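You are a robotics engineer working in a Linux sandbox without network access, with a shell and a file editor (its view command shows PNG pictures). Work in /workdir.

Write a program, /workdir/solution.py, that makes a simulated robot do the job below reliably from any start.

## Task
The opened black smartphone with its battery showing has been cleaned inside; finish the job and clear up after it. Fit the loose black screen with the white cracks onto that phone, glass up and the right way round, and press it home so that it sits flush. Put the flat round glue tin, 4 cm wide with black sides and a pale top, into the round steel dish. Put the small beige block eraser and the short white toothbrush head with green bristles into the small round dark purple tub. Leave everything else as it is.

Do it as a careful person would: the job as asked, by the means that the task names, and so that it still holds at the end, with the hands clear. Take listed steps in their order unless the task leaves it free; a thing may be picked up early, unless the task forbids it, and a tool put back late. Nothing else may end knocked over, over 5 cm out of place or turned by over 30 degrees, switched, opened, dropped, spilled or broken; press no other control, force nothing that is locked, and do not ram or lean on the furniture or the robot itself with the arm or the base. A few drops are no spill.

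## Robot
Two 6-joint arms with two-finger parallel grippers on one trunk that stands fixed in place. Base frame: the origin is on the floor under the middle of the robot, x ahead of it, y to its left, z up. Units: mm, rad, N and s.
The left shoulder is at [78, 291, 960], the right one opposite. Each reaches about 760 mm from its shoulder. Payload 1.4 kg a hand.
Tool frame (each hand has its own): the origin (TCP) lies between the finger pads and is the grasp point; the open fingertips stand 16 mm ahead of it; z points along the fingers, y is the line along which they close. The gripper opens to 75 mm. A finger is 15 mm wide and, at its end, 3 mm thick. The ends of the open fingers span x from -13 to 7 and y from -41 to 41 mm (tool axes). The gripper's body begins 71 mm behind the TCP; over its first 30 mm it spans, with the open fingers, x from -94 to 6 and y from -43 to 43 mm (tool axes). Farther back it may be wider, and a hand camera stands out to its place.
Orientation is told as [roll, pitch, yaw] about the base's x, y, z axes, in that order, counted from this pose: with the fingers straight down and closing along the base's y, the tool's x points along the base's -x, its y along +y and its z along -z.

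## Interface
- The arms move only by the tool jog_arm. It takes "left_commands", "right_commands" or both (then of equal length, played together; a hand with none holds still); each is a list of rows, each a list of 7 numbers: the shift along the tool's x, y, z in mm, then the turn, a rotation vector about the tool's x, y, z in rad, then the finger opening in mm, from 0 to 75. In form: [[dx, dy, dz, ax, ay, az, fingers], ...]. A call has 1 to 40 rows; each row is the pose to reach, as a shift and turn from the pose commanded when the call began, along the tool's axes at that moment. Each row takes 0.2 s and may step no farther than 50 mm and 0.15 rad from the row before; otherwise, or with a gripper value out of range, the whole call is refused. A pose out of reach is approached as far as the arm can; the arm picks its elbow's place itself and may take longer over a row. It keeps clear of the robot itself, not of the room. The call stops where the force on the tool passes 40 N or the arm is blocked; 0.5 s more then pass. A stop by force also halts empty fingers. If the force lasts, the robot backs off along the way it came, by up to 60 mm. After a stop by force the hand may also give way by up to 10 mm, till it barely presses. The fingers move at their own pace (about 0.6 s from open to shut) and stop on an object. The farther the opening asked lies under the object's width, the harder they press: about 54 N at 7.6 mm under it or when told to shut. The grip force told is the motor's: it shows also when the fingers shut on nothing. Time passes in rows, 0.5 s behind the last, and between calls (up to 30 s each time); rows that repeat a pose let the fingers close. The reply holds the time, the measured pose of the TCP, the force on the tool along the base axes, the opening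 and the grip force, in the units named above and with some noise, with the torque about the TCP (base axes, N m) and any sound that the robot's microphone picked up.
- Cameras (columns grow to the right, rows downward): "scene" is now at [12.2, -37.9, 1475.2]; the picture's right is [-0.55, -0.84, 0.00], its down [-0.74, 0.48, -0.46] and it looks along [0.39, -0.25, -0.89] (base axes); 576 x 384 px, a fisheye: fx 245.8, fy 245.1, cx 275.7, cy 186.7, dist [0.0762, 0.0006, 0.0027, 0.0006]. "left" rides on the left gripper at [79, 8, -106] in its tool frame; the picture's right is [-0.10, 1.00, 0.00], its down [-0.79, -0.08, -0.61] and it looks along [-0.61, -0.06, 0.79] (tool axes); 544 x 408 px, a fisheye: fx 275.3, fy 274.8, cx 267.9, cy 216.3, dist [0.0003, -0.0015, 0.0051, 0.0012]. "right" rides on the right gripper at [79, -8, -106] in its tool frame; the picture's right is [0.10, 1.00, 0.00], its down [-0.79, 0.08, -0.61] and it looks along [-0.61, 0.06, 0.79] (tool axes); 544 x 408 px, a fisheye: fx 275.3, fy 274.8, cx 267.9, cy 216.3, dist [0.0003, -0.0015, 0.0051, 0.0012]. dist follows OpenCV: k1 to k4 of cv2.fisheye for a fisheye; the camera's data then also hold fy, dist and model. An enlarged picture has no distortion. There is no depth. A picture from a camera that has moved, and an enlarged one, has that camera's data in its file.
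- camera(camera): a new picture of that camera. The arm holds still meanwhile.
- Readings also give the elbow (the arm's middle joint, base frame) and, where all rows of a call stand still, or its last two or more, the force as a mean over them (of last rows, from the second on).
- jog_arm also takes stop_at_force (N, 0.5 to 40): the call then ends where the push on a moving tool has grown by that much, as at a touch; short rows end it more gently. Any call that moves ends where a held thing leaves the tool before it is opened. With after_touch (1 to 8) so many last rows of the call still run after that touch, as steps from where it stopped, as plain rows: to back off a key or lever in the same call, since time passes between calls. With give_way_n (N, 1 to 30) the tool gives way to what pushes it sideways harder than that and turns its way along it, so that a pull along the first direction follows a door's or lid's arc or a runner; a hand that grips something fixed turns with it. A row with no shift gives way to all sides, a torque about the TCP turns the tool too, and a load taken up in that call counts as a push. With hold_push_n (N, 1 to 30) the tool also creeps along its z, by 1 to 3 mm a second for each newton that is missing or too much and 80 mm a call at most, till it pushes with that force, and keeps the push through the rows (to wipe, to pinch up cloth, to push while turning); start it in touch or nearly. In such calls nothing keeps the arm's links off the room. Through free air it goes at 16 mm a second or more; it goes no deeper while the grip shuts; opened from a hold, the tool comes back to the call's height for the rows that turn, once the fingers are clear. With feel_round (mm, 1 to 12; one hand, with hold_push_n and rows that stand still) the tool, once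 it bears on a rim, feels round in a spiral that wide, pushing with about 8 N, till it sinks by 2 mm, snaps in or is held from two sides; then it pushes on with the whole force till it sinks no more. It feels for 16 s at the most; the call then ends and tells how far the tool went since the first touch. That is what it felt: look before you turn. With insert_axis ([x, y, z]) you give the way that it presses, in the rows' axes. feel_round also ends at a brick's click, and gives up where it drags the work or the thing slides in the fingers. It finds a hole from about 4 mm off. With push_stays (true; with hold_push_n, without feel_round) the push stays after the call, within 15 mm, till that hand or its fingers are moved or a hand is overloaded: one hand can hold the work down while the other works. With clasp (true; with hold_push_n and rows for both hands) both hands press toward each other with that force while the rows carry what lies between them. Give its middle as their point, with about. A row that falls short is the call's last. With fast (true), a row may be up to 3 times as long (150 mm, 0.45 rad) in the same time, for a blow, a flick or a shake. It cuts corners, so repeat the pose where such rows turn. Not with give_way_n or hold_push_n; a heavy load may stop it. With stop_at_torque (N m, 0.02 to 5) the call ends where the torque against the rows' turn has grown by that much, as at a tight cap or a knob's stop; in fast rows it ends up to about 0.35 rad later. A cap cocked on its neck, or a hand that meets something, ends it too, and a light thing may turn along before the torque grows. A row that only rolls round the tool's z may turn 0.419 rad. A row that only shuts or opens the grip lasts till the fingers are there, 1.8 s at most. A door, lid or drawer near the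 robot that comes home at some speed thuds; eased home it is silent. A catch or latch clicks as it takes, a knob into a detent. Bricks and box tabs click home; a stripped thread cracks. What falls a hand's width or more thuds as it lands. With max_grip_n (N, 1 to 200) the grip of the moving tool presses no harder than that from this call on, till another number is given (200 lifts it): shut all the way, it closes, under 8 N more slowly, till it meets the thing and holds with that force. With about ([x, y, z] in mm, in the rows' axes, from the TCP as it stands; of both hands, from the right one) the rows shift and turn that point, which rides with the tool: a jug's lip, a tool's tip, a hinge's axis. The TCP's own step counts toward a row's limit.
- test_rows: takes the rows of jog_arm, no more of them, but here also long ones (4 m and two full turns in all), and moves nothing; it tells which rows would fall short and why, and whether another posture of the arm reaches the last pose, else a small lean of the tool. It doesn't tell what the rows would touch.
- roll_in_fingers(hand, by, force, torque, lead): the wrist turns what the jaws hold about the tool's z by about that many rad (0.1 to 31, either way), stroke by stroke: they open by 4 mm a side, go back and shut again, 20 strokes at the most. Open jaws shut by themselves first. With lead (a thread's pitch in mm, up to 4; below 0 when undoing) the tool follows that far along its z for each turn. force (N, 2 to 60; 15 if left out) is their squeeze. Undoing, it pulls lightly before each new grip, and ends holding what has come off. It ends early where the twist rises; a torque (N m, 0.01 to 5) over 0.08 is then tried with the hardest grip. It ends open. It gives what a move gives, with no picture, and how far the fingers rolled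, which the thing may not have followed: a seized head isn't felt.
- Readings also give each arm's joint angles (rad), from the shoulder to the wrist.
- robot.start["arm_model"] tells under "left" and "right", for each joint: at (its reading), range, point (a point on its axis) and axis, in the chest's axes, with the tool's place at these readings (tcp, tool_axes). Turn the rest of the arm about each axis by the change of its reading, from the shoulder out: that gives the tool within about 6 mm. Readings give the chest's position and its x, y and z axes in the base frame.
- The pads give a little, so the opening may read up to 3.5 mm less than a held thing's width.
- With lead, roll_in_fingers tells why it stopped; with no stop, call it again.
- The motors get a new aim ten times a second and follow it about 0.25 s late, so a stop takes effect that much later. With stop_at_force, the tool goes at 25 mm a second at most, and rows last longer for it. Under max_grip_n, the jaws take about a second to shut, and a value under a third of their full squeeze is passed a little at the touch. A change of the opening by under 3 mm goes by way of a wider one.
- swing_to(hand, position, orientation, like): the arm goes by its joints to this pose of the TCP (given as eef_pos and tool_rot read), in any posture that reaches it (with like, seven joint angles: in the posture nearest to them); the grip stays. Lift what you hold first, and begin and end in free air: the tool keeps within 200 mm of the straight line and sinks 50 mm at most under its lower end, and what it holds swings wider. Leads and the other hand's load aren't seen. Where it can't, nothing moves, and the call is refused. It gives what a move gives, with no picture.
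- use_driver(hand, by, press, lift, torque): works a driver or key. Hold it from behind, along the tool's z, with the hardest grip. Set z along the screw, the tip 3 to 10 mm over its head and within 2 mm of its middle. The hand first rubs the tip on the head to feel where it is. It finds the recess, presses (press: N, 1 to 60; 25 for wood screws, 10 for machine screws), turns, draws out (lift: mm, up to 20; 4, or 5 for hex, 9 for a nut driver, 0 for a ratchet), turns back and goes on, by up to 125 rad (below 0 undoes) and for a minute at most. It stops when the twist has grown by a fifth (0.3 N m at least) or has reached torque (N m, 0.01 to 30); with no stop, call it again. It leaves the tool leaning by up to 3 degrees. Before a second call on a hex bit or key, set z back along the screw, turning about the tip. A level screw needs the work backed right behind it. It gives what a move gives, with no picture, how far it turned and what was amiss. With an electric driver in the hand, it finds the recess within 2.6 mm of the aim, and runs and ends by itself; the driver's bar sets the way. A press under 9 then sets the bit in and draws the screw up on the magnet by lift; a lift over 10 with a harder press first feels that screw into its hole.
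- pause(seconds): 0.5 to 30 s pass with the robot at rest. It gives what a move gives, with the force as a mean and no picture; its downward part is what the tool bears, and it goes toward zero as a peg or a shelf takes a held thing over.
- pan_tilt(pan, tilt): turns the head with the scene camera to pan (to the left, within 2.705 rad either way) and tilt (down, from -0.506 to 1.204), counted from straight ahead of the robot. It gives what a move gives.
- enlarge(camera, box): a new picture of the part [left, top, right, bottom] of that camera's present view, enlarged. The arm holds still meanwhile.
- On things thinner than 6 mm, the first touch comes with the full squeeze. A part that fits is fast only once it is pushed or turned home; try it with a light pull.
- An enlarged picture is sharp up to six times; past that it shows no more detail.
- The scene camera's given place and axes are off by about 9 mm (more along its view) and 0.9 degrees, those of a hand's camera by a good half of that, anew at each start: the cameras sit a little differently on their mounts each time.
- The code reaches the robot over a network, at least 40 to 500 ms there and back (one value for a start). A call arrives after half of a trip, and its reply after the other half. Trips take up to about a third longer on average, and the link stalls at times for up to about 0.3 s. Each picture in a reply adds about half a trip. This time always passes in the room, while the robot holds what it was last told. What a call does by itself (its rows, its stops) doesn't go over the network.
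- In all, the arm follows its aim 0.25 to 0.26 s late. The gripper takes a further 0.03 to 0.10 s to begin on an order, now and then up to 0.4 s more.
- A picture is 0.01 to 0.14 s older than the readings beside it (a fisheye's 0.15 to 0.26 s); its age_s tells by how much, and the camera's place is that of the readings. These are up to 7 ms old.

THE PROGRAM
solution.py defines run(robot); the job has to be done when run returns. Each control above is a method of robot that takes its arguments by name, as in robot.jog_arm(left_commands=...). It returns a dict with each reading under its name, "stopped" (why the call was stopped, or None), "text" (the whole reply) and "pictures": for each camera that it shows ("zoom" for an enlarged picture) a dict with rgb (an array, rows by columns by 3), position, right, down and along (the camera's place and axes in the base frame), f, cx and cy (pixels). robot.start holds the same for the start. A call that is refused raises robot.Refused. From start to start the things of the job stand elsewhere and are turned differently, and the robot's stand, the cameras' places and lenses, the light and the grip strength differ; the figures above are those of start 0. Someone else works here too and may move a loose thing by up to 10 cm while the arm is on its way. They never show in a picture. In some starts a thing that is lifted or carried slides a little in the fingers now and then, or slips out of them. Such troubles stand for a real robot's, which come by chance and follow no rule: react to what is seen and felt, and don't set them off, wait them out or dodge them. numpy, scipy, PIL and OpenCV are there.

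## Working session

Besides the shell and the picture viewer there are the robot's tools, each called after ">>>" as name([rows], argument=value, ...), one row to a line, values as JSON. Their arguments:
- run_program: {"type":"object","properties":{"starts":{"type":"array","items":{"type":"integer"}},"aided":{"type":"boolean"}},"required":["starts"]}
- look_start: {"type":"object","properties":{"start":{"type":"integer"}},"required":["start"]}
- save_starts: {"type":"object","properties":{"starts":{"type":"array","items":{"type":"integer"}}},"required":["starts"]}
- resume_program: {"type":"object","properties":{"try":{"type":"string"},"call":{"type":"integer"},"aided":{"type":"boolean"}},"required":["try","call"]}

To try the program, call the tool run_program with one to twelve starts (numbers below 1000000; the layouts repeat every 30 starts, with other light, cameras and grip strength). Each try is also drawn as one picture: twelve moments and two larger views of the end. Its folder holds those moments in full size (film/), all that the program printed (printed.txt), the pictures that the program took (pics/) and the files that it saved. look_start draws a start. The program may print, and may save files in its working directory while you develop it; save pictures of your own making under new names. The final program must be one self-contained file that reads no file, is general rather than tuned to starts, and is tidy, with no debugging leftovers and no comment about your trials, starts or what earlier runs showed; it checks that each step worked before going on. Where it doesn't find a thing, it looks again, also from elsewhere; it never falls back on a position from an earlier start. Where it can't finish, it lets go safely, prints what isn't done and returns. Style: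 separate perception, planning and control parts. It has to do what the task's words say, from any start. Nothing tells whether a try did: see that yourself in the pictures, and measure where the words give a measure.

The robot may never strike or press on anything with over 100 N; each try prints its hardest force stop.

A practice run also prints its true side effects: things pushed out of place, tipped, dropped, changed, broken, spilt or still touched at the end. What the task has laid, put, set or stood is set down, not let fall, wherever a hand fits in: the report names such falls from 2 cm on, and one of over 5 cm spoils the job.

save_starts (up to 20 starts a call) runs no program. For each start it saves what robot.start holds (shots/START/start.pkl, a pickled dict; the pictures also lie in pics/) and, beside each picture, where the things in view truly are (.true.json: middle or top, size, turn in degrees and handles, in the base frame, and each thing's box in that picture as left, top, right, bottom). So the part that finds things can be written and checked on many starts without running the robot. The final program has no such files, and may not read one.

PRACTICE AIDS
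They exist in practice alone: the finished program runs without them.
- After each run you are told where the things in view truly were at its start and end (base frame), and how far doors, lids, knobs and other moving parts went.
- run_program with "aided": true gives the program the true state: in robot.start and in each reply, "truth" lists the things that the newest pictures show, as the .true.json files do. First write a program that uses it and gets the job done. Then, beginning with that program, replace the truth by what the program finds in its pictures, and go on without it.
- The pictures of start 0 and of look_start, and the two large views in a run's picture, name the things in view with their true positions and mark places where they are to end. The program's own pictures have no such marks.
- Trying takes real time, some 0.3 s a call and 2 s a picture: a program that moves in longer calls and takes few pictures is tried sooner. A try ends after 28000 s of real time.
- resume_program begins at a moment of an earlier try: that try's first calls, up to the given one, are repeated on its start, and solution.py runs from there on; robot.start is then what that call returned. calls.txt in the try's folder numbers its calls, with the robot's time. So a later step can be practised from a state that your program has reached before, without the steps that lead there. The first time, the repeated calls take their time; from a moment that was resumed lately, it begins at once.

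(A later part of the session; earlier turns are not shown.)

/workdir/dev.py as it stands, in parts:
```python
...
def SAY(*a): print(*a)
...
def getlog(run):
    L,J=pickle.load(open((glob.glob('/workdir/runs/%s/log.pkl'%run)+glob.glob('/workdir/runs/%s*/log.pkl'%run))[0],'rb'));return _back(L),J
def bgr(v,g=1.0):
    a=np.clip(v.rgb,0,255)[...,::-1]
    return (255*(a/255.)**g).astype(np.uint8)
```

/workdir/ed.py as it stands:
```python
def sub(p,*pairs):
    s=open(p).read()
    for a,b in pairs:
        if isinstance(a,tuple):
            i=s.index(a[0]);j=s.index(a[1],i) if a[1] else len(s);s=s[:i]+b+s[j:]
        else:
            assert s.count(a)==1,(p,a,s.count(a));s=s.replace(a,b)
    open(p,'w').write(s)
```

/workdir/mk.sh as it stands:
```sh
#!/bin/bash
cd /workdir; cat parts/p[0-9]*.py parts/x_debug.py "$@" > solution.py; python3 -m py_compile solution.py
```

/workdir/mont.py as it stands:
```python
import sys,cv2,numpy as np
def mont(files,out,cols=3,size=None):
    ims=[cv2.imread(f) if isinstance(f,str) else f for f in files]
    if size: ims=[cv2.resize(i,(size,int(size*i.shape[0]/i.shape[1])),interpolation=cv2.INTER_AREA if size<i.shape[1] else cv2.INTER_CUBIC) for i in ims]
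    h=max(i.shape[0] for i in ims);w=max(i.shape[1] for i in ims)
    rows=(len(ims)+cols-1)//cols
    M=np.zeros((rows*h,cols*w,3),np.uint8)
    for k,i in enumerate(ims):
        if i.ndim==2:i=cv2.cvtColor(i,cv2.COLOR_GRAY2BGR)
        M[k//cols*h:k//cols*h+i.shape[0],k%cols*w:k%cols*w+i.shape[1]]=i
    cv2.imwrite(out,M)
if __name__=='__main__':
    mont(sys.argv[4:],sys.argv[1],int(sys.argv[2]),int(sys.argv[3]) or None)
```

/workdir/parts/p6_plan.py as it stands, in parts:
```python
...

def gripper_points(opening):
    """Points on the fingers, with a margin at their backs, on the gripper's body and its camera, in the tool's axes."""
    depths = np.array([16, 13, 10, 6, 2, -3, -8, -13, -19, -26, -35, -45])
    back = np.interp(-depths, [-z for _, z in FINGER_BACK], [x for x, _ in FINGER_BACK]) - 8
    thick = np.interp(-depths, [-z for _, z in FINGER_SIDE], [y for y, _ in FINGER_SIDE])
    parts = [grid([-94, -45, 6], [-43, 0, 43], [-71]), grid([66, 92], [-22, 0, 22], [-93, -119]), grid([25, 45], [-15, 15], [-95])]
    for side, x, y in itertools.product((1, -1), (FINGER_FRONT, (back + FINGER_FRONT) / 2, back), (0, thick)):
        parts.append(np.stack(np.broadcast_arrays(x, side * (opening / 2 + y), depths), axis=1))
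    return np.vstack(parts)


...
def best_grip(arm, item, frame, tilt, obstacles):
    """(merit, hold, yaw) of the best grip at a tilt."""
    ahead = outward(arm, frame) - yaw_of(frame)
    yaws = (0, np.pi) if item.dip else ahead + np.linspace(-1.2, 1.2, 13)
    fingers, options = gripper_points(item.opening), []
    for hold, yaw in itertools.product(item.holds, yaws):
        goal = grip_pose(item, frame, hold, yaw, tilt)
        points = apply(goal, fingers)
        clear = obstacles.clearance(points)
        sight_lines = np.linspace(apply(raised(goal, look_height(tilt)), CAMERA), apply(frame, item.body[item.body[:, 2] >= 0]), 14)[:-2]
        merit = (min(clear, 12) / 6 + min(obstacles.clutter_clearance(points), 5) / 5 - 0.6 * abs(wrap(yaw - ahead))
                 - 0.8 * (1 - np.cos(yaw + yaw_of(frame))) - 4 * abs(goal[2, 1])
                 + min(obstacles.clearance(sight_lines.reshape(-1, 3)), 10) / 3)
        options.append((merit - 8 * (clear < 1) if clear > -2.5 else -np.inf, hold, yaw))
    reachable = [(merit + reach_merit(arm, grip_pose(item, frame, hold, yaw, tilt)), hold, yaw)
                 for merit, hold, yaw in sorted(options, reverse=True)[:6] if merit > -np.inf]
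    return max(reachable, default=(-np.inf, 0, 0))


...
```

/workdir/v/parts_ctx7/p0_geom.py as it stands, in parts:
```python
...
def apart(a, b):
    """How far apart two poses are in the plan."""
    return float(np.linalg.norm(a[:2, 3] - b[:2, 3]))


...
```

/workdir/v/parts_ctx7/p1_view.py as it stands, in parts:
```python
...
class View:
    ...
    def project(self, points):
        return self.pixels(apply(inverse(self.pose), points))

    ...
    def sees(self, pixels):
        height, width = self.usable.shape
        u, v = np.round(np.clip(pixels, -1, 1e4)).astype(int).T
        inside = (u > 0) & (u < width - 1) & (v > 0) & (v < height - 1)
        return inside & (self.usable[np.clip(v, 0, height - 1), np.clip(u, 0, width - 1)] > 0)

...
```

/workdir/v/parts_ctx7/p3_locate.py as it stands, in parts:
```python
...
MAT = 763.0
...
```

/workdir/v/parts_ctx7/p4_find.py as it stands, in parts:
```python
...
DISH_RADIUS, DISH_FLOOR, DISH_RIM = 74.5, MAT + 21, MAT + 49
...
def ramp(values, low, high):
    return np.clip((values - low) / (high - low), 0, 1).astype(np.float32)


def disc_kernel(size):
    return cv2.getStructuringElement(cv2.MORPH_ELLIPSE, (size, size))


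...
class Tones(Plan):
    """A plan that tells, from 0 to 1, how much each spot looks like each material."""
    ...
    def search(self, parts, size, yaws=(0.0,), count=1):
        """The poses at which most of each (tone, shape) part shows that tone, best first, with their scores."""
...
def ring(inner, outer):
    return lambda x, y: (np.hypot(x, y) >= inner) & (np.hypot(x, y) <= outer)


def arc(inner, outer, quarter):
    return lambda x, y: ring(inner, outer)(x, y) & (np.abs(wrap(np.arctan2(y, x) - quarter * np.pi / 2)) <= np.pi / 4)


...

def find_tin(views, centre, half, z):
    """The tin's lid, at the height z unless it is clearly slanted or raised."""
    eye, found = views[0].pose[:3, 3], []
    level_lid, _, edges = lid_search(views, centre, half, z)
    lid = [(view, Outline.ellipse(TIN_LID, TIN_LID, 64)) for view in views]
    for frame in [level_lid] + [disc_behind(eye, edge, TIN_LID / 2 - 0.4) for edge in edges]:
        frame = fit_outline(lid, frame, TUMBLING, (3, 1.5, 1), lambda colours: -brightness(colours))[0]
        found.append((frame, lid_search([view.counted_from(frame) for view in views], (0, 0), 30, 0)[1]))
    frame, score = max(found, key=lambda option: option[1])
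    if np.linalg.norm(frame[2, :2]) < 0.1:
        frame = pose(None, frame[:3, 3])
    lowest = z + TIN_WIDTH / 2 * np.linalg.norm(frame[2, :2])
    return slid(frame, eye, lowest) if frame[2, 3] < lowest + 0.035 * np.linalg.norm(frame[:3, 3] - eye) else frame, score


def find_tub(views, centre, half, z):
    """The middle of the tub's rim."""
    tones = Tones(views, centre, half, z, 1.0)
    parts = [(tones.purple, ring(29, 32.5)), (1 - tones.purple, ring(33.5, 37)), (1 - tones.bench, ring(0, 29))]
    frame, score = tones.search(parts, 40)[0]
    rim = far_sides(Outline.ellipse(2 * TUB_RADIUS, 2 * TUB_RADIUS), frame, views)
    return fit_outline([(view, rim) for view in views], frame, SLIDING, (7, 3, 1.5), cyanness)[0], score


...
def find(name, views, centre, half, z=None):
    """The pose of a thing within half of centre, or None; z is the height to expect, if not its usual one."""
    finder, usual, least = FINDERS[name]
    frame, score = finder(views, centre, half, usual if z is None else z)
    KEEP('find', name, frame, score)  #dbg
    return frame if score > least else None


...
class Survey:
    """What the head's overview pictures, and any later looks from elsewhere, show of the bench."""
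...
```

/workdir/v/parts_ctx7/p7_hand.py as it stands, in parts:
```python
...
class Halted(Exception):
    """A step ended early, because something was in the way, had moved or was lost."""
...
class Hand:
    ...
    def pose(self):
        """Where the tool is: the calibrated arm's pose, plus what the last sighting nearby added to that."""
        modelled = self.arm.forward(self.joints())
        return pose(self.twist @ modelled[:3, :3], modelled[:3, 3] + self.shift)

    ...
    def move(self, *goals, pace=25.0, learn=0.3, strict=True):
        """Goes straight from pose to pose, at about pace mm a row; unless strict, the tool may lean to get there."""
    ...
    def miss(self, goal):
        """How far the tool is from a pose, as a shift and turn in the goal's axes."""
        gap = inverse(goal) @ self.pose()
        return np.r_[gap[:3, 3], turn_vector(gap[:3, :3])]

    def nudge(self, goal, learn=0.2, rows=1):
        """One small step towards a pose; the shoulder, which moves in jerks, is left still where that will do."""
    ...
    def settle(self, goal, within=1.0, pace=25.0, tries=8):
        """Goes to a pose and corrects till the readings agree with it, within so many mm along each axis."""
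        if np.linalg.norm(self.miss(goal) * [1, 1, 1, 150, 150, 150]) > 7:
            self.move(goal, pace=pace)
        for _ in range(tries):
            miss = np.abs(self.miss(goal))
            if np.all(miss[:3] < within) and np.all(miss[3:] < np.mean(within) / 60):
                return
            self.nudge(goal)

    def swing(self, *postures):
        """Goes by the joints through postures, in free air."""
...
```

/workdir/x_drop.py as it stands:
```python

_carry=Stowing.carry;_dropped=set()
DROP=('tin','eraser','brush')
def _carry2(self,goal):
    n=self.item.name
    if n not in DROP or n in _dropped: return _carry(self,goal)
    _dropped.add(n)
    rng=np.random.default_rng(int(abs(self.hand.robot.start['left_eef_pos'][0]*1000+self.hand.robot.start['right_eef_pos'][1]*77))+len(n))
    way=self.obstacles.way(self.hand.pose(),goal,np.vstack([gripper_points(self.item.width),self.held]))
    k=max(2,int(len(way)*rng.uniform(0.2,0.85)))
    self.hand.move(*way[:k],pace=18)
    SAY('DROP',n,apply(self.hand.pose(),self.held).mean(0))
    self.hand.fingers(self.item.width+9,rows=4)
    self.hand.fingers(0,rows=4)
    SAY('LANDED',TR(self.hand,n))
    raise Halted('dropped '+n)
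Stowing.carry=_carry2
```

```bash
cd /workdir && cat > b.py <<'E'
from ed import sub
sub('parts/p6_plan.py',
('''def gripper_points(opening):
    """Points on the fingers, with a margin at their backs, on the gripper's body and its camera, in the tool's axes."""
''','''def gripper_points(opening, margin=0.0):
    """Points on the fingers, with a margin at their backs, and on the gripper's body and camera, in the tool's axes."""
'''),
('''FINGER_BACK]) - 8
''','''FINGER_BACK]) - margin
'''),
('fingers, options = gripper_points(item.opening), []','fingers, options = gripper_points(item.opening, 8.0), []'))
sub('parts/p7_hand.py',
('''        if np.linalg.norm(self.miss(goal) * [1, 1, 1, 150, 150, 150]) > 7:
            self.move(goal, pace=pace)
        for _ in range(tries):
''','''        free_sag = self.sag.copy()
        if np.linalg.norm(self.miss(goal) * [1, 1, 1, 150, 150, 150]) > 7:
            self.move(goal, pace=pace)
        for tried in range(tries):
'''),
('''                return
            self.nudge(goal)
''','''                return
            if tried > 1 and np.linalg.norm(miss[:3]) > 3.5: SAY('slow settle', tried, miss[:3])  #dbg
            if tried > 1 and np.linalg.norm(miss[:3]) > 7:
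                self.sag = free_sag
                raise Halted("something is in the way")
            self.nudge(goal)
'''))
E
python3 b.py; cat > a.py <<'E'
from dev import *
ims=[]
for run,c in (('030_start0',(521,45)),('030_start13',(543,3)),('030_start7',(457,13))):
    L,J=getlog(run)
    tiles=[k for k in L if k[0]=='tiles']
    if run.endswith('7'):
        print([ (i,) for i in range(len(tiles))])
        t=tiles[4]
    else: t=tiles[-1]
    T=Tones(t[1],c,60,MAT+11,0.3)
    ims.append(bgr(T,0.7))
    print(T.value[200,200],t[1][0].pose[:3,3])
cv2.imwrite('v/m.png',np.hstack(ims))
E
python3 a.py
```

```text
0.7700234 [  30.953    1.85  1471.485]
0.74444497 [  30.88     2.638 1483.898]
[(0,), (1,), (2,), (3,), (4,), (5,), (6,), (7,), (8,), (9,), (10,), (11,), (12,), (13,), (14,)]
0.6708876 [  30.506    4.266 1500.107]
```

View /workdir/v/m.png

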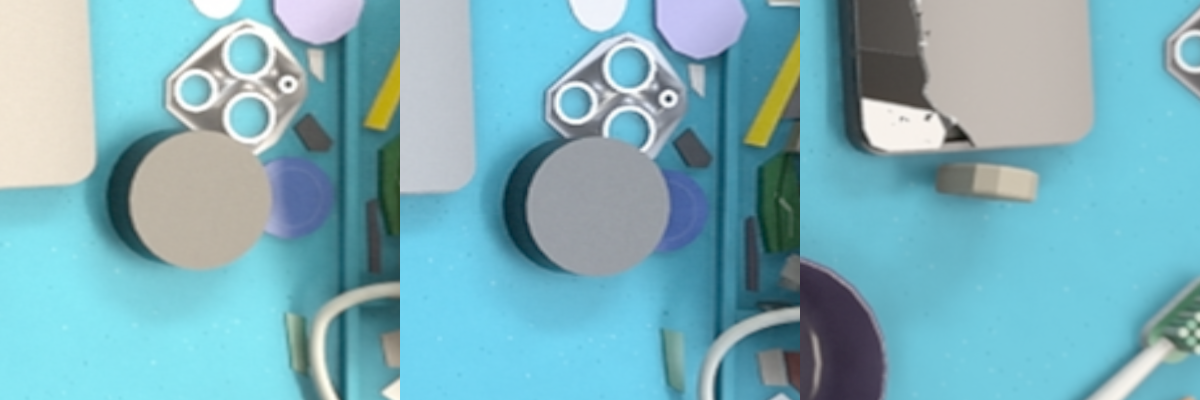

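```bash
cd /workdir && cat > b.py <<'E'
from ed import sub
sub('parts/p4_find.py',
('''def find_tin(views, centre, half, z):
    """The tin's lid,''','''def find_lid(views, centre, half, z):
    """The tin's lid,'''),
('''def find_tub(views''','''def find_underside(views, centre, half, z):
    """The bottom of a tin that lies upside down: a plain disc with an edge all round."""
    tones = Tones(views, centre, half, z, 0.8)
    fine = cv2.GaussianBlur(np.log(tones.rgb + 20), (0, 0), 0.7)
    edge = ramp(cv2.morphologyEx(fine, cv2.MORPH_GRADIENT, disc_kernel(3)).max(axis=2), 0.07, 0.18)
    plain = (1 - edge) * (1 - tones.bench)
    parts = [(plain, ring(0, 14)), (plain, ring(16, 18.5))] + [(edge, arc(20.4, 21.6, k)) for k in range(4)]
    return tones.search(parts, 24)[0]


def find_tin(views, centre, half, z):
    """The middle of the tin's upper face."""
    frame, score = find_lid(views, centre, half, z)
    return (frame, score) if score > 0.3 else find_underside(views, centre, half, z)


def find_tub(views'''))
E
python3 b.py; cat > a.py <<'E'
from dev import *
import multiprocessing as mp
def one(run):
    L,J=getlog(run[5:]);out=[]
    tiles=[k for k in L if k[0]=='tiles']
    for t in (tiles[0],tiles[-1]):
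        v=t[1];f,s=find_underside(v,Survey.CENTRE,Survey.HALF,MAT+11)
        d=find('dish',v,Survey.CENTRE,Survey.HALF)
        g,s2=find_underside(v,d[:3,3],DISH_RADIUS,DISH_FLOOR+11)
        out.append('%s %.2f dish %.2f'%(f[:2,3].round().astype(int),s,s2))
    return run[5:],*out
runs=sorted(glob.glob('runs/02[89]_start*')+glob.glob('runs/030_start*'))
with mp.Pool(2) as P:
    for r in P.map(one,runs): print(*r,sep=' | ')
E
python3 a.py
```

```text
028_start30 | [434  85] 0.72 dish 0.02 | [617  31] 0.86 dish 0.63
028_start31 | [461 102] 0.77 dish 0.02 | [655  32] 0.89 dish 0.67
028_start32 | [414  84] 0.75 dish 0.03 | [602  13] 0.90 dish 0.70
028_start33 | [466 111] 0.77 dish 0.03 | [661  46] 0.89 dish 0.68
028_start34 | [470  41] 0.78 dish 0.03 | [665 -32] 0.95 dish 0.76
028_start35 | [467 138] 0.76 dish 0.02 | [658  86] 0.90 dish 0.69
028_start36 | [462  87] 0.76 dish 0.03 | [650  32] 0.84 dish 0.64
028_start37 | [463  20] 0.79 dish 0.03 | [667 -27] 0.95 dish 0.73
029_start38 | [420  90] 0.78 dish 0.03 | [630  46] 0.96 dish 0.80
029_start39 | [410  96] 0.78 dish 0.03 | [600  47] 0.90 dish 0.71
029_start40 | [457  36] 0.78 dish 0.03 | [645 -30] 0.86 dish 0.64
029_start41 | [478  98] 0.77 dish 0.03 | [682  36] 0.96 dish 0.80
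029_start42 | [472 103] 0.77 dish 0.02 | [674  36] 0.92 dish 0.75
029_start43 | [472  34] 0.82 dish 0.02 | [670 -20] 0.95 dish 0.75
029_start44 | [466  93] 0.74 dish 0.03 | [661  24] 0.92 dish 0.71
029_start45 | [465 135] 0.74 dish 0.02 | [666  86] 0.91 dish 0.70
029_start46 | [452  37] 0.74 dish 0.03 | [658 -17] 0.84 dish 0.62
029_start47 | [457  53] 0.74 dish 0.03 | [641 -17] 0.82 dish 0.56
029_start48 | [457 104] 0.79 dish 0.02 | [644  49] 0.89 dish 0.66
029_start49 | [470  86] 0.75 dish 0.03 | [664  36] 0.89 dish 0.68
030_start0 | [458 102] 0.82 dish 0.03 | [522  44] 0.86 dish 0.03
030_start13 | [466  48] 0.78 dish 0.03 | [542   5] 0.98 dish 0.03
030_start2 | [428  95] 0.92 dish 0.03 | [630  29] 0.99 dish 0.84
030_start25 | [418 148] 0.72 dish 0.03 | [614  96] 0.89 dish 0.70
030_start4 | [473  25] 0.75 dish 0.03 | [666 -43] 0.87 dish 0.66
030_start5 | [463 141] 0.73 dish 0.03 | [652  85] 0.85 dish 0.66
030_start7 | [447  37] 0.70 dish 0.03 | [636  10] 0.83 dish 0.63
030_start8 | [391  83] 0.74 dish 0.03 | [597  18] 0.88 dish 0.64
```

```bash
cd /workdir && cat > a.py <<'E'
from dev import *
import dev,multiprocessing as mp
old=Tones.search
def one(run):
    L,J=getlog(run[5:]);out=[]
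    tiles=[k for k in L if k[0]=='tiles']
    Tones.search=lambda self,p,s,**k:old(self,p,s*3 if False else s,count=6)[::-1]
    res=[]
    Tones.search=lambda self,p,s,**k:(res.append(old(self,p,s,count=8)),res[-1])[1]
    find_underside(tiles[0][1],Survey.CENTRE,Survey.HALF,MAT+11)
    r=res[0];o=[(f[:2,3].round(),s) for f,s in r if apart(f,r[0][0])>40]
    Tones.search=old
    return run[5:],o[0] if o else None
runs=sorted(glob.glob('runs/02[89]_start*'))
with mp.Pool(2) as P: print(max([r for r in P.map(one,runs) if r[1]],key=lambda r:r[1][1]))
for run,c in (('030_start0',(522,44)),('030_start13',(542,5))):
    L,J=getlog(run)
    for k in L:
        if k[0] in('sight','close') and k[1]!='tin':
            v=k[2]
            if v.sees(v.project(np.array([[*c,774.]])))[0]:
                f,s=find_tin([v],c,55,774);print(run,k[0],k[1],(f[:3,3]-[*c,774]).round(1),'%.2f'%s,'dist',np.linalg.norm(v.pose[:3,3]-[*c,774]).round())
E
python3 a.py
```

```text
('029_start45', (array([482.,  49.]), 0.1531042754650116))
030_start0 sight eraser [-2.2  2.6  0. ] 0.96 dist 206.0
030_start0 close eraser [-1.4  3.4  0. ] 0.97 dist 184.0
030_start0 close eraser [-0.6  4.2  0. ] 0.22 dist 133.0
030_start0 sight eraser [-1.4  0.2  0. ] 1.00 dist 237.0
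030_start0 close eraser [-0.6  1.   0. ] 0.82 dist 209.0
030_start0 sight brush [-0.6 -2.2  0. ] 0.72 dist 225.0
030_start0 close brush [-2.2 -4.6  0. ] 0.08 dist 203.0
030_start0 sight brush [1.  0.2 0. ] 0.06 dist 263.0
030_start0 close brush [-1.4 -3.   0. ] 0.04 dist 244.0
030_start13 sight eraser [-0.6  1.8  0. ] 0.93 dist 204.0
030_start13 close eraser [-1.4  3.4  0. ] 0.91 dist 181.0
030_start13 sight eraser [1.  0.2 0. ] 0.82 dist 200.0
030_start13 close eraser [-0.6 -1.4  0. ] 0.33 dist 171.0
030_start13 sight brush [ 1.  -2.2  0. ] 0.65 dist 227.0
030_start13 close brush [-0.6 -3.8  0. ] 0.07 dist 200.0
030_start13 close brush [-1.4 -7.   0. ] 0.03 dist 253.0
```

```bash
cd /workdir && grep -A200 'DROP eraser' runs/030_start7/say.txt | grep -v -E '  cal|locate|^bare' | sed -E 's/screen \[[^]]*\] tin \[[^]]*\]//; s/slab screen [0-9./]*//' | cut -c1-170 | head -44
```

```text
DROP eraser [461.9  -4.  794.8]
LANDED eraser=([465, -5, 774], 8, 90, [760, 788])
HALTED dropped eraser
SURVEY  brush [506  62 766 -42] tub [378  62 797   0] dish [643  -2 812   0]
  scores eraser 0.64 eraser 0.61  tin 0.90 eraser 0.11 brush 0.83 tub 0.62 dish 0.44 tin 0.86 in_eraser 0.00 in_brush 0.00
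SURVEY  brush [506  62 766 -42] tub [378  62 797   0] dish [643  -2 812   0]
  scores  tin 0.90 eraser 0.11 brush 0.83 tub 0.62 dish 0.44 tin 0.86 in_eraser 0.00 in_brush 0.00
SURVEY  brush [506  62 766 -42] tub [378  62 797   0] dish [643  -2 812   0]
  scores  eraser 0.16 tin 0.10 in_eraser 0.00 in_brush 0.00
SURVEY  brush [506  62 766 -42] tub [378  62 797   0] dish [643  -2 812   0]
  scores eraser 0.10 tin 0.01 in_eraser 0.00 in_brush 0.00
SURVEY  brush [506  62 766 -42] tub [378  62 797   0] dish [643  -2 812   0]
  scores  eraser 0.20 tin 0.03 in_eraser 0.00 in_brush 0.00
SURVEY  brush [506  62 766 -42] tub [378  62 797   0] dish [643  -2 812   0] eraser [457  13 772   0]
  scores  eraser 0.61 tin 0.01 in_eraser 0.00 in_brush 0.00
PLAN eraser ('right', np.float64(1.46), 0.2, 0)
HALTED the eraser is not where it was
SURVEY  brush [506  62 766 -42] tub [378  62 797   0] dish [643  -2 812   0]
  scores eraser 0.23  tin 0.90 eraser 0.12 brush 0.83 tub 0.62 dish 0.44 tin 0.87 in_eraser 0.00 in_brush 0.00
SURVEY  brush [506  62 766 -42] tub [378  62 797   0] dish [643  -2 812   0]
  scores  tin 0.90 eraser 0.11 brush 0.83 tub 0.62 dish 0.44 tin 0.86 in_eraser 0.00 in_brush 0.00
SURVEY  brush [506  62 766 -42] tub [378  62 797   0] dish [643  -2 812   0]
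  scores  eraser 0.20 tin 0.07 in_eraser 0.00 in_brush 0.00
SURVEY  brush [506  62 766 -42] tub [378  62 797   0] dish [643  -2 812   0]
  scores eraser 0.23 tin 0.01 in_eraser 0.00 in_brush 0.00
SURVEY  brush [506  62 766 -42] tub [378  62 797   0] dish [643  -2 812   0]
  scores  eraser 0.22 tin 0.02 in_eraser 0.00 in_brush 0.00
SURVEY  brush [506  62 766 -42] tub [378  62 797   0] dish [643  -2 812   0] eraser [457  13 772   0]
  scores eraser 0.58 tin 0.01 in_eraser 0.00 in_brush 0.00
PLAN eraser ('right', np.float64(1.46), 0.35, 1)
HALTED the eraser is not where it was
SURVEY  brush [506  62 766 -42] tub [378  62 797   0] dish [643  -2 812   0]
  scores eraser 0.16  tin 0.90 eraser 0.11 brush 0.83 tub 0.62 dish 0.44 tin 0.86 in_eraser 0.00 in_brush 0.00
SURVEY  brush [506  62 766 -42] tub [378  62 797   0] dish [643  -2 812   0]
  scores  tin 0.90 eraser 0.11 brush 0.83 tub 0.62 dish 0.44 tin 0.86 in_eraser 0.00 in_brush 0.00
SURVEY  brush [506  62 766 -42] tub [378  62 797   0] dish [643  -2 812   0]
  scores  eraser 0.14 tin 0.08 in_eraser 0.00 in_brush 0.00
SURVEY  brush [506  62 766 -42] tub [378  62 797   0] dish [643  -2 812   0]
  scores eraser 0.14 tin 0.01 in_eraser 0.00 in_brush 0.00
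SURVEY  brush [506  62 766 -42] tub [378  62 797   0] dish [643  -2 812   0]
  scores  eraser 0.22 tin 0.02 in_eraser 0.00 in_brush 0.00
SURVEY  brush [506  62 766 -42] tub [378  62 797   0] dish [643  -2 812   0] eraser [457  13 772   0]
  scores eraser 0.59 tin 0.01 in_eraser 0.00 in_brush 0.00
PLAN eraser ('right', np.float64(1.46), 0.5, 2)
```

```bash
cd /workdir && ./mk.sh x_drop.py && echo ok
```

```text
ok
```

>>> run_program(starts=[0,5,13,10,14,21], aided=true)

```text
start 0: the program ran to its end; ended at 532 s after 233 calls; force stops 0; side effects: none; picture: runs/032_start0/film.png
truly, at the start (base frame, mm): cracked phone middle [459.0, -44.0, 766.0], turned -93.0 degrees; UV glue tin middle [465.0, 95.0, 768.0], turned -90.0 degrees; screw dish top [658.0, 35.0, 784.0], turned -90.0 degrees; rubber eraser middle [581.0, -55.0, 773.0], turned -90.0 degrees; screw tub middle [386.0, 94.0, 781.0], turned 5.0 degrees; toothbrush head middle [523.0, 94.0, 769.0], turned -43.0 degrees; tape wad middle [391.0, 292.0, 761.0], turned -90.0 degrees; abrasive pad middle [408.0, -363.0, 767.0], turned -91.0 degrees; data plug middle [391.0, -330.0, 768.0], turned 165.0 degrees; backlight panel middle [476.0, 225.0, 761.0], turned -177.0 degrees; glue crumb middle [397.0, -269.0, 764.0], turned -90.0 degrees; laminator power switch middle [347.0, 425.0, 809.0], turned to -12.0 degrees (shut -12.0, open 12.0); back film middle [469.0, -346.0, 766.0], turned -90.0 degrees; cracked screen middle [383.0, -40.0, 765.0], turned -92.0 degrees; flux syringe plunger middle [437.0, -290.0, 766.0], slid to 0.0 (shut 0.0, open 19.0); steel tweezers arm middle [463.0, -308.0, 767.0], turned to 3.0 degrees (shut 3.0, open 0.0)
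truly, at the end (base frame, mm): cracked phone middle [459.0, -44.0, 766.0], turned -94.0 degrees; UV glue tin middle [647.0, 68.0, 790.0], turned 85.0 degrees; screw dish top [658.0, 35.0, 784.0], turned -90.0 degrees; rubber eraser middle [388.0, 91.0, 773.0], turned -127.0 degrees; screw tub middle [387.0, 84.0, 780.0], turned 18.0 degrees; toothbrush head middle [386.0, 83.0, 786.0], turned -52.0 degrees; laminator lid middle [486.0, 452.0, 861.0], turned to -0.0 degrees (shut 0.0, open 100.0); tape wad middle [391.0, 292.0, 761.0], turned -90.0 degrees; contact strip middle [388.0, 279.0, 760.0], turned -90.0 degrees; contact strip middle [393.0, 277.0, 760.0], turned -90.0 degrees; data plug middle [391.0, -330.0, 768.0], turned 165.0 degrees; glue crumb middle [397.0, -269.0, 764.0], turned -90.0 degrees; abrasive pad middle [408.0, -363.0, 767.0], turned -91.0 degrees; vacuum laminator middle [485.0, 452.0, 806.0], turned -90.0 degrees; flux syringe plunger middle [437.0, -290.0, 766.0], slid to 0.0 (shut 0.0, open 19.0); steel spatula middle [408.0, -204.0, 765.0], turned 54.0 degrees
truly, parts that move: laminator power switch turns from -12 (shut) to 12 (open) degrees: -12 at the start, -12 to -12 on the way, -12 at the end; flux syringe plunger slides from 0 (shut) to 19 (open) mm: 0 at the start, 0 to 0 on the way, 0 at the end; steel tweezers arm turns from 3 (shut) to 0 (open) degrees: 3 at the start, 3 to 3 on the way, 3 at the end; laminator lid turns from 0 (shut) to 100 (open) degrees: -0 at the start, -0 to -0 on the way, -0 at the end; laminator start button slides from 0 (shut) to 2 (open) mm: -0 at the start, -0 to -0 on the way, -0 at the end; black tweezers arm turns from 3 (shut) to 0 (open) degrees: 3 at the start, 3 to 3 on the way, 3 at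 the end; glue syringe plunger slides from 0 (shut) to 19 (open) mm: 0 at the start, 0 to 0 on the way, 0 at the end
Starting over: the tin has moved
Starting over: dropped tin
Starting over: dropped eraser
Starting over: something is in the way
Starting over: dropped brush
The job is done.

start 5: the program ran to its end; ended at 742 s after 335 calls; force stops 0; side effects: none; picture: runs/032_start5/film.png
truly, at the start (base frame, mm): cracked phone middle [459.0, 6.0, 766.0], turned -93.0 degrees; UV glue tin middle [465.0, 145.0, 768.0], turned -90.0 degrees; screw dish top [658.0, 85.0, 784.0], turned -90.0 degrees; rubber eraser middle [581.0, -5.0, 773.0], turned -90.0 degrees; screw tub middle [390.0, 135.0, 779.0], turned 178.0 degrees; toothbrush head middle [523.0, 144.0, 769.0], turned -43.0 degrees; cracked screen middle [383.0, 10.0, 765.0], turned -92.0 degrees; steel spatula middle [408.0, -154.0, 765.0], turned 54.0 degrees; black tweezers arm middle [446.0, -149.0, 767.0], turned to 3.0 degrees (shut 3.0, open 0.0); glue crumb middle [397.0, -219.0, 764.0], turned -90.0 degrees; black tweezers middle [453.0, -145.0, 764.0], turned 29.0 degrees; phone battery middle [458.0, -4.0, 766.0], turned -93.0 degrees; tape wad middle [391.0, 342.0, 761.0], turned -90.0 degrees; glue syringe plunger middle [467.0, -158.0, 766.0], slid to 0.0 (shut 0.0, open 19.0); backlight panel middle [476.0, 275.0, 761.0], turned -177.0 degrees; flux syringe plunger middle [437.0, -240.0, 766.0], slid to 0.0 (shut 0.0, open 19.0)
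truly, at the end (base frame, mm): cracked phone middle [461.0, 5.0, 766.0], turned -94.0 degrees; UV glue tin middle [640.0, 74.0, 790.0], turned -101.0 degrees; screw dish top [658.0, 85.0, 784.0], turned -90.0 degrees; rubber eraser middle [404.0, 80.0, 774.0], turned 72.0 degrees; screw tub middle [388.0, 138.0, 779.0], turned 180.0 degrees; toothbrush head middle [385.0, 145.0, 773.0], turned -40.0 degrees; laminator power switch middle [347.0, 475.0, 809.0], turned to -12.0 degrees (shut -12.0, open 12.0); data plug middle [391.0, -281.0, 768.0], turned 165.0 degrees; abrasive pad middle [408.0, -313.0, 767.0], turned -91.0 degrees; laminator lid middle [486.0, 502.0, 861.0], turned to -0.0 degrees (shut 0.0, open 100.0); glue crumb middle [397.0, -219.0, 764.0], turned -90.0 degrees; contact strip middle [388.0, 329.0, 760.0], turned -90.0 degrees; tape wad middle [391.0, 342.0, 761.0], turned -90.0 degrees; flux syringe plunger middle [437.0, -240.0, 766.0], slid to 0.0 (shut 0.0, open 19.0); laminator start button middle [351.0, 520.0, 810.0], slid to -0.0 (shut 0.0, open 2.0); steel tweezers arm middle [463.0, -258.0, 767.0], turned to 3.0 degrees (shut 3.0, open 0.0)
truly, parts that move: black tweezers arm turns from 3 (shut) to 0 (open) degrees: 3 at the start, 3 to 3 on the way, 3 at the end; glue syringe plunger slides from 0 (shut) to 19 (open) mm: 0 at the start, 0 to 0 on the way, 0 at the end; flux syringe plunger slides from 0 (shut) to 19 (open) mm: 0 at the start, 0 to 0 on the way, 0 at the end; laminator power switch turns from -12 (shut) to 12 (open) degrees: -12 at the start, -12 to -12 on the way, -12 at the end; laminator lid turns from 0 (shut) to 100 (open) degrees: -0 at the start, -0 to -0 on the way, -0 at the end; laminator start button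 slides from 0 (shut) to 2 (open) mm: -0 at the start, -0 to -0 on the way, -0 at the end; steel tweezers arm turns from 3 (shut) to 0 (open) degrees: 3 at the start, 3 to 3 on the way, 3 at the end; three key slides from 0 (shut) to 1 (open) mm: -0 at the start, -0 to -0 on the way, -0 at the end
Starting over: the tin has moved
Starting over: dropped tin
Starting over: the fingers missed the eraser
Starting over: stopped in row 6 (right hand): the held thing left the tool; the commanded pose is now the measured one
Starting over: dropped eraser
Starting over: dropped brush
Starting over: the fingers missed the eraser
Not done: the eraser is not in the tub

start 13: the program ran to its end; ended at 627 s after 312 calls; force stops 0; side effects: none; picture: runs/032_start13/film.png
truly, at the start (base frame, mm): cracked phone middle [459.0, -94.0, 766.0], turned -93.0 degrees; UV glue tin middle [460.0, 32.0, 768.0], turned 8.0 degrees; screw dish top [658.0, -15.0, 784.0], turned -90.0 degrees; rubber eraser middle [581.0, -105.0, 773.0], turned -90.0 degrees; screw tub middle [390.0, 49.0, 780.0], turned -90.0 degrees; toothbrush head middle [523.0, 44.0, 769.0], turned -43.0 degrees; cracked screen middle [383.0, -90.0, 765.0], turned -92.0 degrees; tape wad middle [391.0, 242.0, 761.0], turned -90.0 degrees; phone battery middle [458.0, -104.0, 766.0], turned -93.0 degrees; steel spatula middle [408.0, -254.0, 765.0], turned 54.0 degrees; black tweezers arm middle [446.0, -249.0, 767.0], turned to 3.0 degrees (shut 3.0, open 0.0); backlight panel middle [476.0, 175.0, 761.0], turned -177.0 degrees; black tweezers middle [453.0, -245.0, 764.0], turned 29.0 degrees; laminator power switch middle [347.0, 375.0, 809.0], turned to -12.0 degrees (shut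 -12.0, open 12.0); glue syringe plunger middle [467.0, -258.0, 766.0], slid to 0.0 (shut 0.0, open 19.0); glue crumb middle [397.0, -319.0, 764.0], turned -90.0 degrees
truly, at the end (base frame, mm): cracked phone middle [460.0, -94.0, 766.0], turned -93.0 degrees; UV glue tin middle [655.0, -19.0, 790.0], turned 106.0 degrees; screw dish top [658.0, -15.0, 784.0], turned -90.0 degrees; rubber eraser middle [391.0, 49.0, 773.0], turned -111.0 degrees; screw tub middle [386.0, 50.0, 781.0], turned -83.0 degrees; toothbrush head middle [390.0, 51.0, 784.0], turned -40.0 degrees; laminator lid middle [486.0, 402.0, 861.0], turned to -0.0 degrees (shut 0.0, open 100.0); vacuum laminator middle [485.0, 402.0, 806.0], turned -90.0 degrees; glue crumb middle [397.0, -319.0, 764.0], turned -90.0 degrees; tape wad middle [391.0, 242.0, 761.0], turned -90.0 degrees; data plug middle [391.0, -381.0, 768.0], turned 165.0 degrees; contact strip middle [388.0, 229.0, 760.0], turned -90.0 degrees; steel spatula middle [408.0, -254.0, 765.0], turned 54.0 degrees; contact strip middle [394.0, 227.0, 760.0], turned -90.0 degrees
truly, parts that move: black tweezers arm turns from 3 (shut) to 0 (open) degrees: 3 at the start, 3 to 3 on the way, 3 at the end; laminator power switch turns from -12 (shut) to 12 (open) degrees: -12 at the start, -12 to -12 on the way, -12 at the end; glue syringe plunger slides from 0 (shut) to 19 (open) mm: 0 at the start, 0 to 0 on the way, 0 at the end; flux syringe plunger slides from 0 (shut) to 19 (open) mm: 0 at the start, 0 to 0 on the way, 0 at the end; laminator lid turns from 0 (shut) to 100 (open) degrees: -0 at the start, -0 to -0 on the way, -0 at the end; laminator start button slides from 0 (shut) to 2 (open) mm: -0 at the start, -0 to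 -0 on the way, -0 at the end; three key slides from 0 (shut) to 1 (open) mm: -0 at the start, -0 to -0 on the way, -0 at the end; six key slides from 0 (shut) to 1 (open) mm: -0 at the start, -0 to -0 on the way, -0 at the end
Starting over: something is in the way
Starting over: dropped tin
Starting over: dropped eraser
Starting over: dropped brush
Starting over: something is in the way
Starting over: something is in the way
Starting over: stopped in row 11 (left hand): the held thing left the tool; the commanded pose is now the measured one
The job is done.

start 10: the program ran to its end; ended at 625 s after 272 calls; force stops 0; side effects: none; picture: runs/032_start10/film.png
truly, at the start (base frame, mm): cracked phone middle [459.0, -94.0, 766.0], turned -93.0 degrees; UV glue tin middle [465.0, 45.0, 768.0], turned -90.0 degrees; screw dish top [658.0, -15.0, 784.0], turned -90.0 degrees; rubber eraser middle [581.0, -105.0, 773.0], turned -90.0 degrees; screw tub middle [380.0, 44.0, 781.0], turned -8.0 degrees; toothbrush head middle [523.0, 44.0, 769.0], turned -43.0 degrees; cracked screen middle [383.0, -90.0, 765.0], turned -92.0 degrees; tape wad middle [391.0, 242.0, 761.0], turned -90.0 degrees; steel spatula middle [408.0, -254.0, 765.0], turned 54.0 degrees; phone battery middle [458.0, -104.0, 766.0], turned -93.0 degrees; black tweezers arm middle [446.0, -249.0, 767.0], turned to 3.0 degrees (shut 3.0, open 0.0); backlight panel middle [476.0, 175.0, 761.0], turned -177.0 degrees; black tweezers middle [453.0, -245.0, 764.0], turned 29.0 degrees; glue crumb middle [397.0, -319.0, 764.0], turned -90.0 degrees; glue syringe plunger middle [467.0, -258.0, 766.0], slid to 0.0 (shut 0.0, open 19.0); laminator power switch middle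 [347.0, 375.0, 809.0], turned to -12.0 degrees (shut -12.0, open 12.0)
truly, at the end (base frame, mm): cracked phone middle [459.0, -94.0, 766.0], turned -93.0 degrees; UV glue tin middle [638.0, -27.0, 790.0], turned -88.0 degrees; screw dish top [658.0, -15.0, 784.0], turned -90.0 degrees; rubber eraser middle [381.0, 46.0, 773.0], turned -45.0 degrees; screw tub middle [380.0, 44.0, 781.0], turned -8.0 degrees; toothbrush head middle [428.0, 48.0, 787.0], turned -36.0 degrees; laminator power switch middle [347.0, 375.0, 809.0], turned to -12.0 degrees (shut -12.0, open 12.0); laminator lid middle [486.0, 402.0, 861.0], turned to -0.0 degrees (shut 0.0, open 100.0); laminator start button middle [351.0, 420.0, 810.0], slid to -0.0 (shut 0.0, open 2.0); vacuum laminator middle [485.0, 402.0, 806.0], turned -90.0 degrees; tape wad middle [391.0, 242.0, 761.0], turned -90.0 degrees; glue crumb middle [397.0, -319.0, 764.0], turned -90.0 degrees; data plug middle [391.0, -381.0, 768.0], turned 165.0 degrees; steel spatula middle [408.0, -254.0, 765.0], turned 54.0 degrees; flux syringe plunger middle [437.0, -340.0, 766.0], slid to 0.0 (shut 0.0, open 19.0); abrasive pad middle [408.0, -413.0, 767.0], turned -91.0 degrees
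truly, parts that move: black tweezers arm turns from 3 (shut) to 0 (open) degrees: 3 at the start, 3 to 3 on the way, 3 at the end; glue syringe plunger slides from 0 (shut) to 19 (open) mm: 0 at the start, 0 to 0 on the way, 0 at the end; laminator power switch turns from -12 (shut) to 12 (open) degrees: -12 at the start, -12 to -12 on the way, -12 at the end; flux syringe plunger slides from 0 (shut) to 19 (open) mm: 0 at the start, 0 to 0 on the way, 0 at the end; laminator lid turns from 0 (shut) to 100 (open) degrees: -0 at the start, -0 to -0 on the way, -0 at the end; laminator start button slides from 0 (shut) to 2 (open) mm: -0 at the start, -0 to -0 on the way, -0 at the end; three key slides from 0 (shut) to 1 (open) mm: -0 at the start, -0 to -0 on the way, -0 at the end; six key slides from 0 (shut) to 1 (open) mm: -0 at the start, -0 to -0 on the way, -0 at the end
Starting over: stopped in row 9 (right hand): the held thing left the tool; the commanded pose is now the measured one
Starting over: the tin has moved
Starting over: dropped tin
Starting over: dropped eraser
Starting over: dropped brush
Not done: the brush is not in the tub

start 14: the program ran to its end; ended at 469 s after 232 calls; force stops 0; side effects: none; picture: runs/032_start14/film.png
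truly, at the start (base frame, mm): cracked phone middle [459.0, -44.0, 766.0], turned -93.0 degrees; UV glue tin middle [465.0, 95.0, 768.0], turned -90.0 degrees; screw dish top [658.0, 35.0, 784.0], turned -90.0 degrees; rubber eraser middle [581.0, -55.0, 773.0], turned -90.0 degrees; screw tub middle [392.0, 87.0, 780.0], turned 85.0 degrees; toothbrush head middle [523.0, 94.0, 769.0], turned -43.0 degrees; data plug middle [391.0, -330.0, 768.0], turned 165.0 degrees; abrasive pad middle [408.0, -363.0, 767.0], turned -91.0 degrees; tape wad middle [391.0, 292.0, 761.0], turned -90.0 degrees; glue crumb middle [397.0, -269.0, 764.0], turned -90.0 degrees; flux syringe plunger middle [437.0, -290.0, 766.0], slid to 0.0 (shut 0.0, open 19.0); backlight panel middle [476.0, 225.0, 761.0], turned -177.0 degrees; steel tweezers arm middle [463.0, -308.0, 767.0], turned to 3.0 degrees (shut 3.0, open 0.0); steel tweezers middle [469.0, -306.0, 764.0], turned 16.0 degrees; back film middle [469.0, -346.0, 766.0], turned -90.0 degrees; flux syringe middle [474.0, -279.0, 766.0], turned -164.0 degrees
truly, at the end (base frame, mm): cracked phone middle [459.0, -44.0, 766.0], turned -93.0 degrees; UV glue tin middle [643.0, 30.0, 790.0], turned -100.0 degrees; screw dish top [658.0, 35.0, 784.0], turned -90.0 degrees; rubber eraser middle [384.0, 78.0, 772.0], turned -49.0 degrees; screw tub middle [392.0, 87.0, 780.0], turned 85.0 degrees; toothbrush head middle [448.0, 117.0, 769.0], turned -50.0 degrees; laminator power switch middle [347.0, 425.0, 809.0], turned to -12.0 degrees (shut -12.0, open 12.0); laminator lid middle [486.0, 452.0, 861.0], turned to -0.0 degrees (shut 0.0, open 100.0); laminator start button middle [350.0, 470.0, 810.0], slid to -0.0 (shut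 0.0, open 2.0); data plug middle [391.0, -330.0, 768.0], turned 165.0 degrees; glue crumb middle [397.0, -269.0, 764.0], turned -90.0 degrees; abrasive pad middle [408.0, -363.0, 767.0], turned -91.0 degrees; tape wad middle [391.0, 292.0, 761.0], turned -90.0 degrees; contact strip middle [388.0, 279.0, 760.0], turned -90.0 degrees; flux syringe plunger middle [437.0, -290.0, 766.0], slid to 0.0 (shut 0.0, open 19.0); contact strip middle [393.0, 277.0, 760.0], turned -90.0 degrees
truly, parts that move: flux syringe plunger slides from 0 (shut) to 19 (open) mm: 0 at the start, 0 to 0 on the way, 0 at the end; steel tweezers arm turns from 3 (shut) to 0 (open) degrees: 3 at the start, 3 to 3 on the way, 3 at the end; black tweezers arm turns from 3 (shut) to 0 (open) degrees: 3 at the start, 3 to 3 on the way, 3 at the end; laminator power switch turns from -12 (shut) to 12 (open) degrees: -12 at the start, -12 to -12 on the way, -12 at the end; laminator lid turns from 0 (shut) to 100 (open) degrees: -0 at the start, -0 to -0 on the way, -0 at the end; laminator start button slides from 0 (shut) to 2 (open) mm: -0 at the start, -0 to -0 on the way, -0 at the end; glue syringe plunger slides from 0 (shut) to 19 (open) mm: 0 at the start, 0 to 0 on the way, 0 at the end
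Starting over: dropped tin
Starting over: dropped eraser
Starting over: dropped brush
Not done: the brush is not in the tub

start 21: the program ran to its end; ended at 496 s after 227 calls; force stops 0; side effects: none; picture: runs/032_start21/film.png
truly, at the start (base frame, mm): cracked phone middle [409.0, -44.0, 766.0], turned -93.0 degrees; UV glue tin middle [415.0, 95.0, 768.0], turned -90.0 degrees; screw dish top [608.0, 35.0, 784.0], turned -90.0 degrees; rubber eraser middle [531.0, -55.0, 773.0], turned -90.0 degrees; screw tub middle [336.0, 94.0, 781.0], turned -21.0 degrees; toothbrush head middle [473.0, 94.0, 769.0], turned -43.0 degrees; backlight panel middle [426.0, 225.0, 761.0], turned -177.0 degrees; tape wad middle [341.0, 292.0, 761.0], turned -90.0 degrees; charging port flex middle [484.0, 116.0, 766.0], turned -118.0 degrees; cracked screen middle [333.0, -40.0, 765.0], turned -92.0 degrees; abrasive pad middle [358.0, -363.0, 767.0], turned -91.0 degrees; phone battery middle [408.0, -54.0, 766.0], turned -93.0 degrees; lens ring middle [519.0, 113.0, 764.0], turned -90.0 degrees; data plug middle [341.0, -330.0, 768.0], turned 165.0 degrees; round pry pick middle [513.0, 38.0, 764.0], turned -90.0 degrees; camera bezel middle [497.0, 4.0, 764.0], turned -90.0 degrees
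truly, at the end (base frame, mm): cracked phone middle [409.0, -44.0, 766.0], turned -93.0 degrees; UV glue tin middle [589.0, 25.0, 790.0], turned -119.0 degrees; screw dish top [608.0, 35.0, 784.0], turned -90.0 degrees; rubber eraser middle [345.0, 90.0, 773.0], turned 155.0 degrees; screw tub middle [336.0, 94.0, 781.0], turned -21.0 degrees; toothbrush head middle [332.0, 81.0, 783.0], turned -42.0 degrees; laminator lid middle [436.0, 452.0, 861.0], turned to -0.0 degrees (shut 0.0, open 100.0); tape wad middle [341.0, 292.0, 761.0], turned -90.0 degrees; contact strip middle [338.0, 279.0, 760.0], turned -90.0 degrees; contact strip middle [343.0, 277.0, 760.0], turned -90.0 degrees; spray pump middle [635.0, 277.0, 924.0], slid to -0.0 (shut 0.0, open 6.0); vacuum laminator middle [435.0, 452.0, 806.0], turned -90.0 degrees; data plug middle [341.0, -330.0, 768.0], turned 165.0 degrees; glue crumb middle [347.0, -269.0, 764.0], turned -90.0 degrees; backlight panel middle [426.0, 225.0, 761.0], turned -177.0 degrees; film tab middle [397.0, 186.0, 760.0], turned -90.0 degrees
truly, parts that move: laminator power switch turns from -12 (shut) to 12 (open) degrees: -12 at the start, -12 to -12 on the way, -12 at the end; flux syringe plunger slides from 0 (shut) to 19 (open) mm: 0 at the start, 0 to 0 on the way, 0 at the end; steel tweezers arm turns from 3 (shut) to 0 (open) degrees: 3 at the start, 3 to 3 on the way, 3 at the end; laminator lid turns from 0 (shut) to 100 (open) degrees: -0 at the start, -0 to -0 on the way, -0 at the end; laminator start button slides from 0 (shut) to 2 (open) mm: -0 at the start, -0 to -0 on the way, -0 at the end; spray pump slides from 0 (shut) to 6 (open) mm: -0 at the start, -0 to -0 on the way, -0 at the end; black tweezers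 arm turns from 3 (shut) to 0 (open) degrees: 3 at the start, 3 to 3 on the way, 3 at the end; glue syringe plunger slides from 0 (shut) to 19 (open) mm: 0 at the start, 0 to 0 on the way, 0 at the end
Starting over: dropped tin
Starting over: dropped eraser
Starting over: the fingers missed the eraser
Starting over: dropped brush
Starting over: stopped in row 6 (left hand): the held thing left the tool; the commanded pose is now the measured one
The job is done.
```

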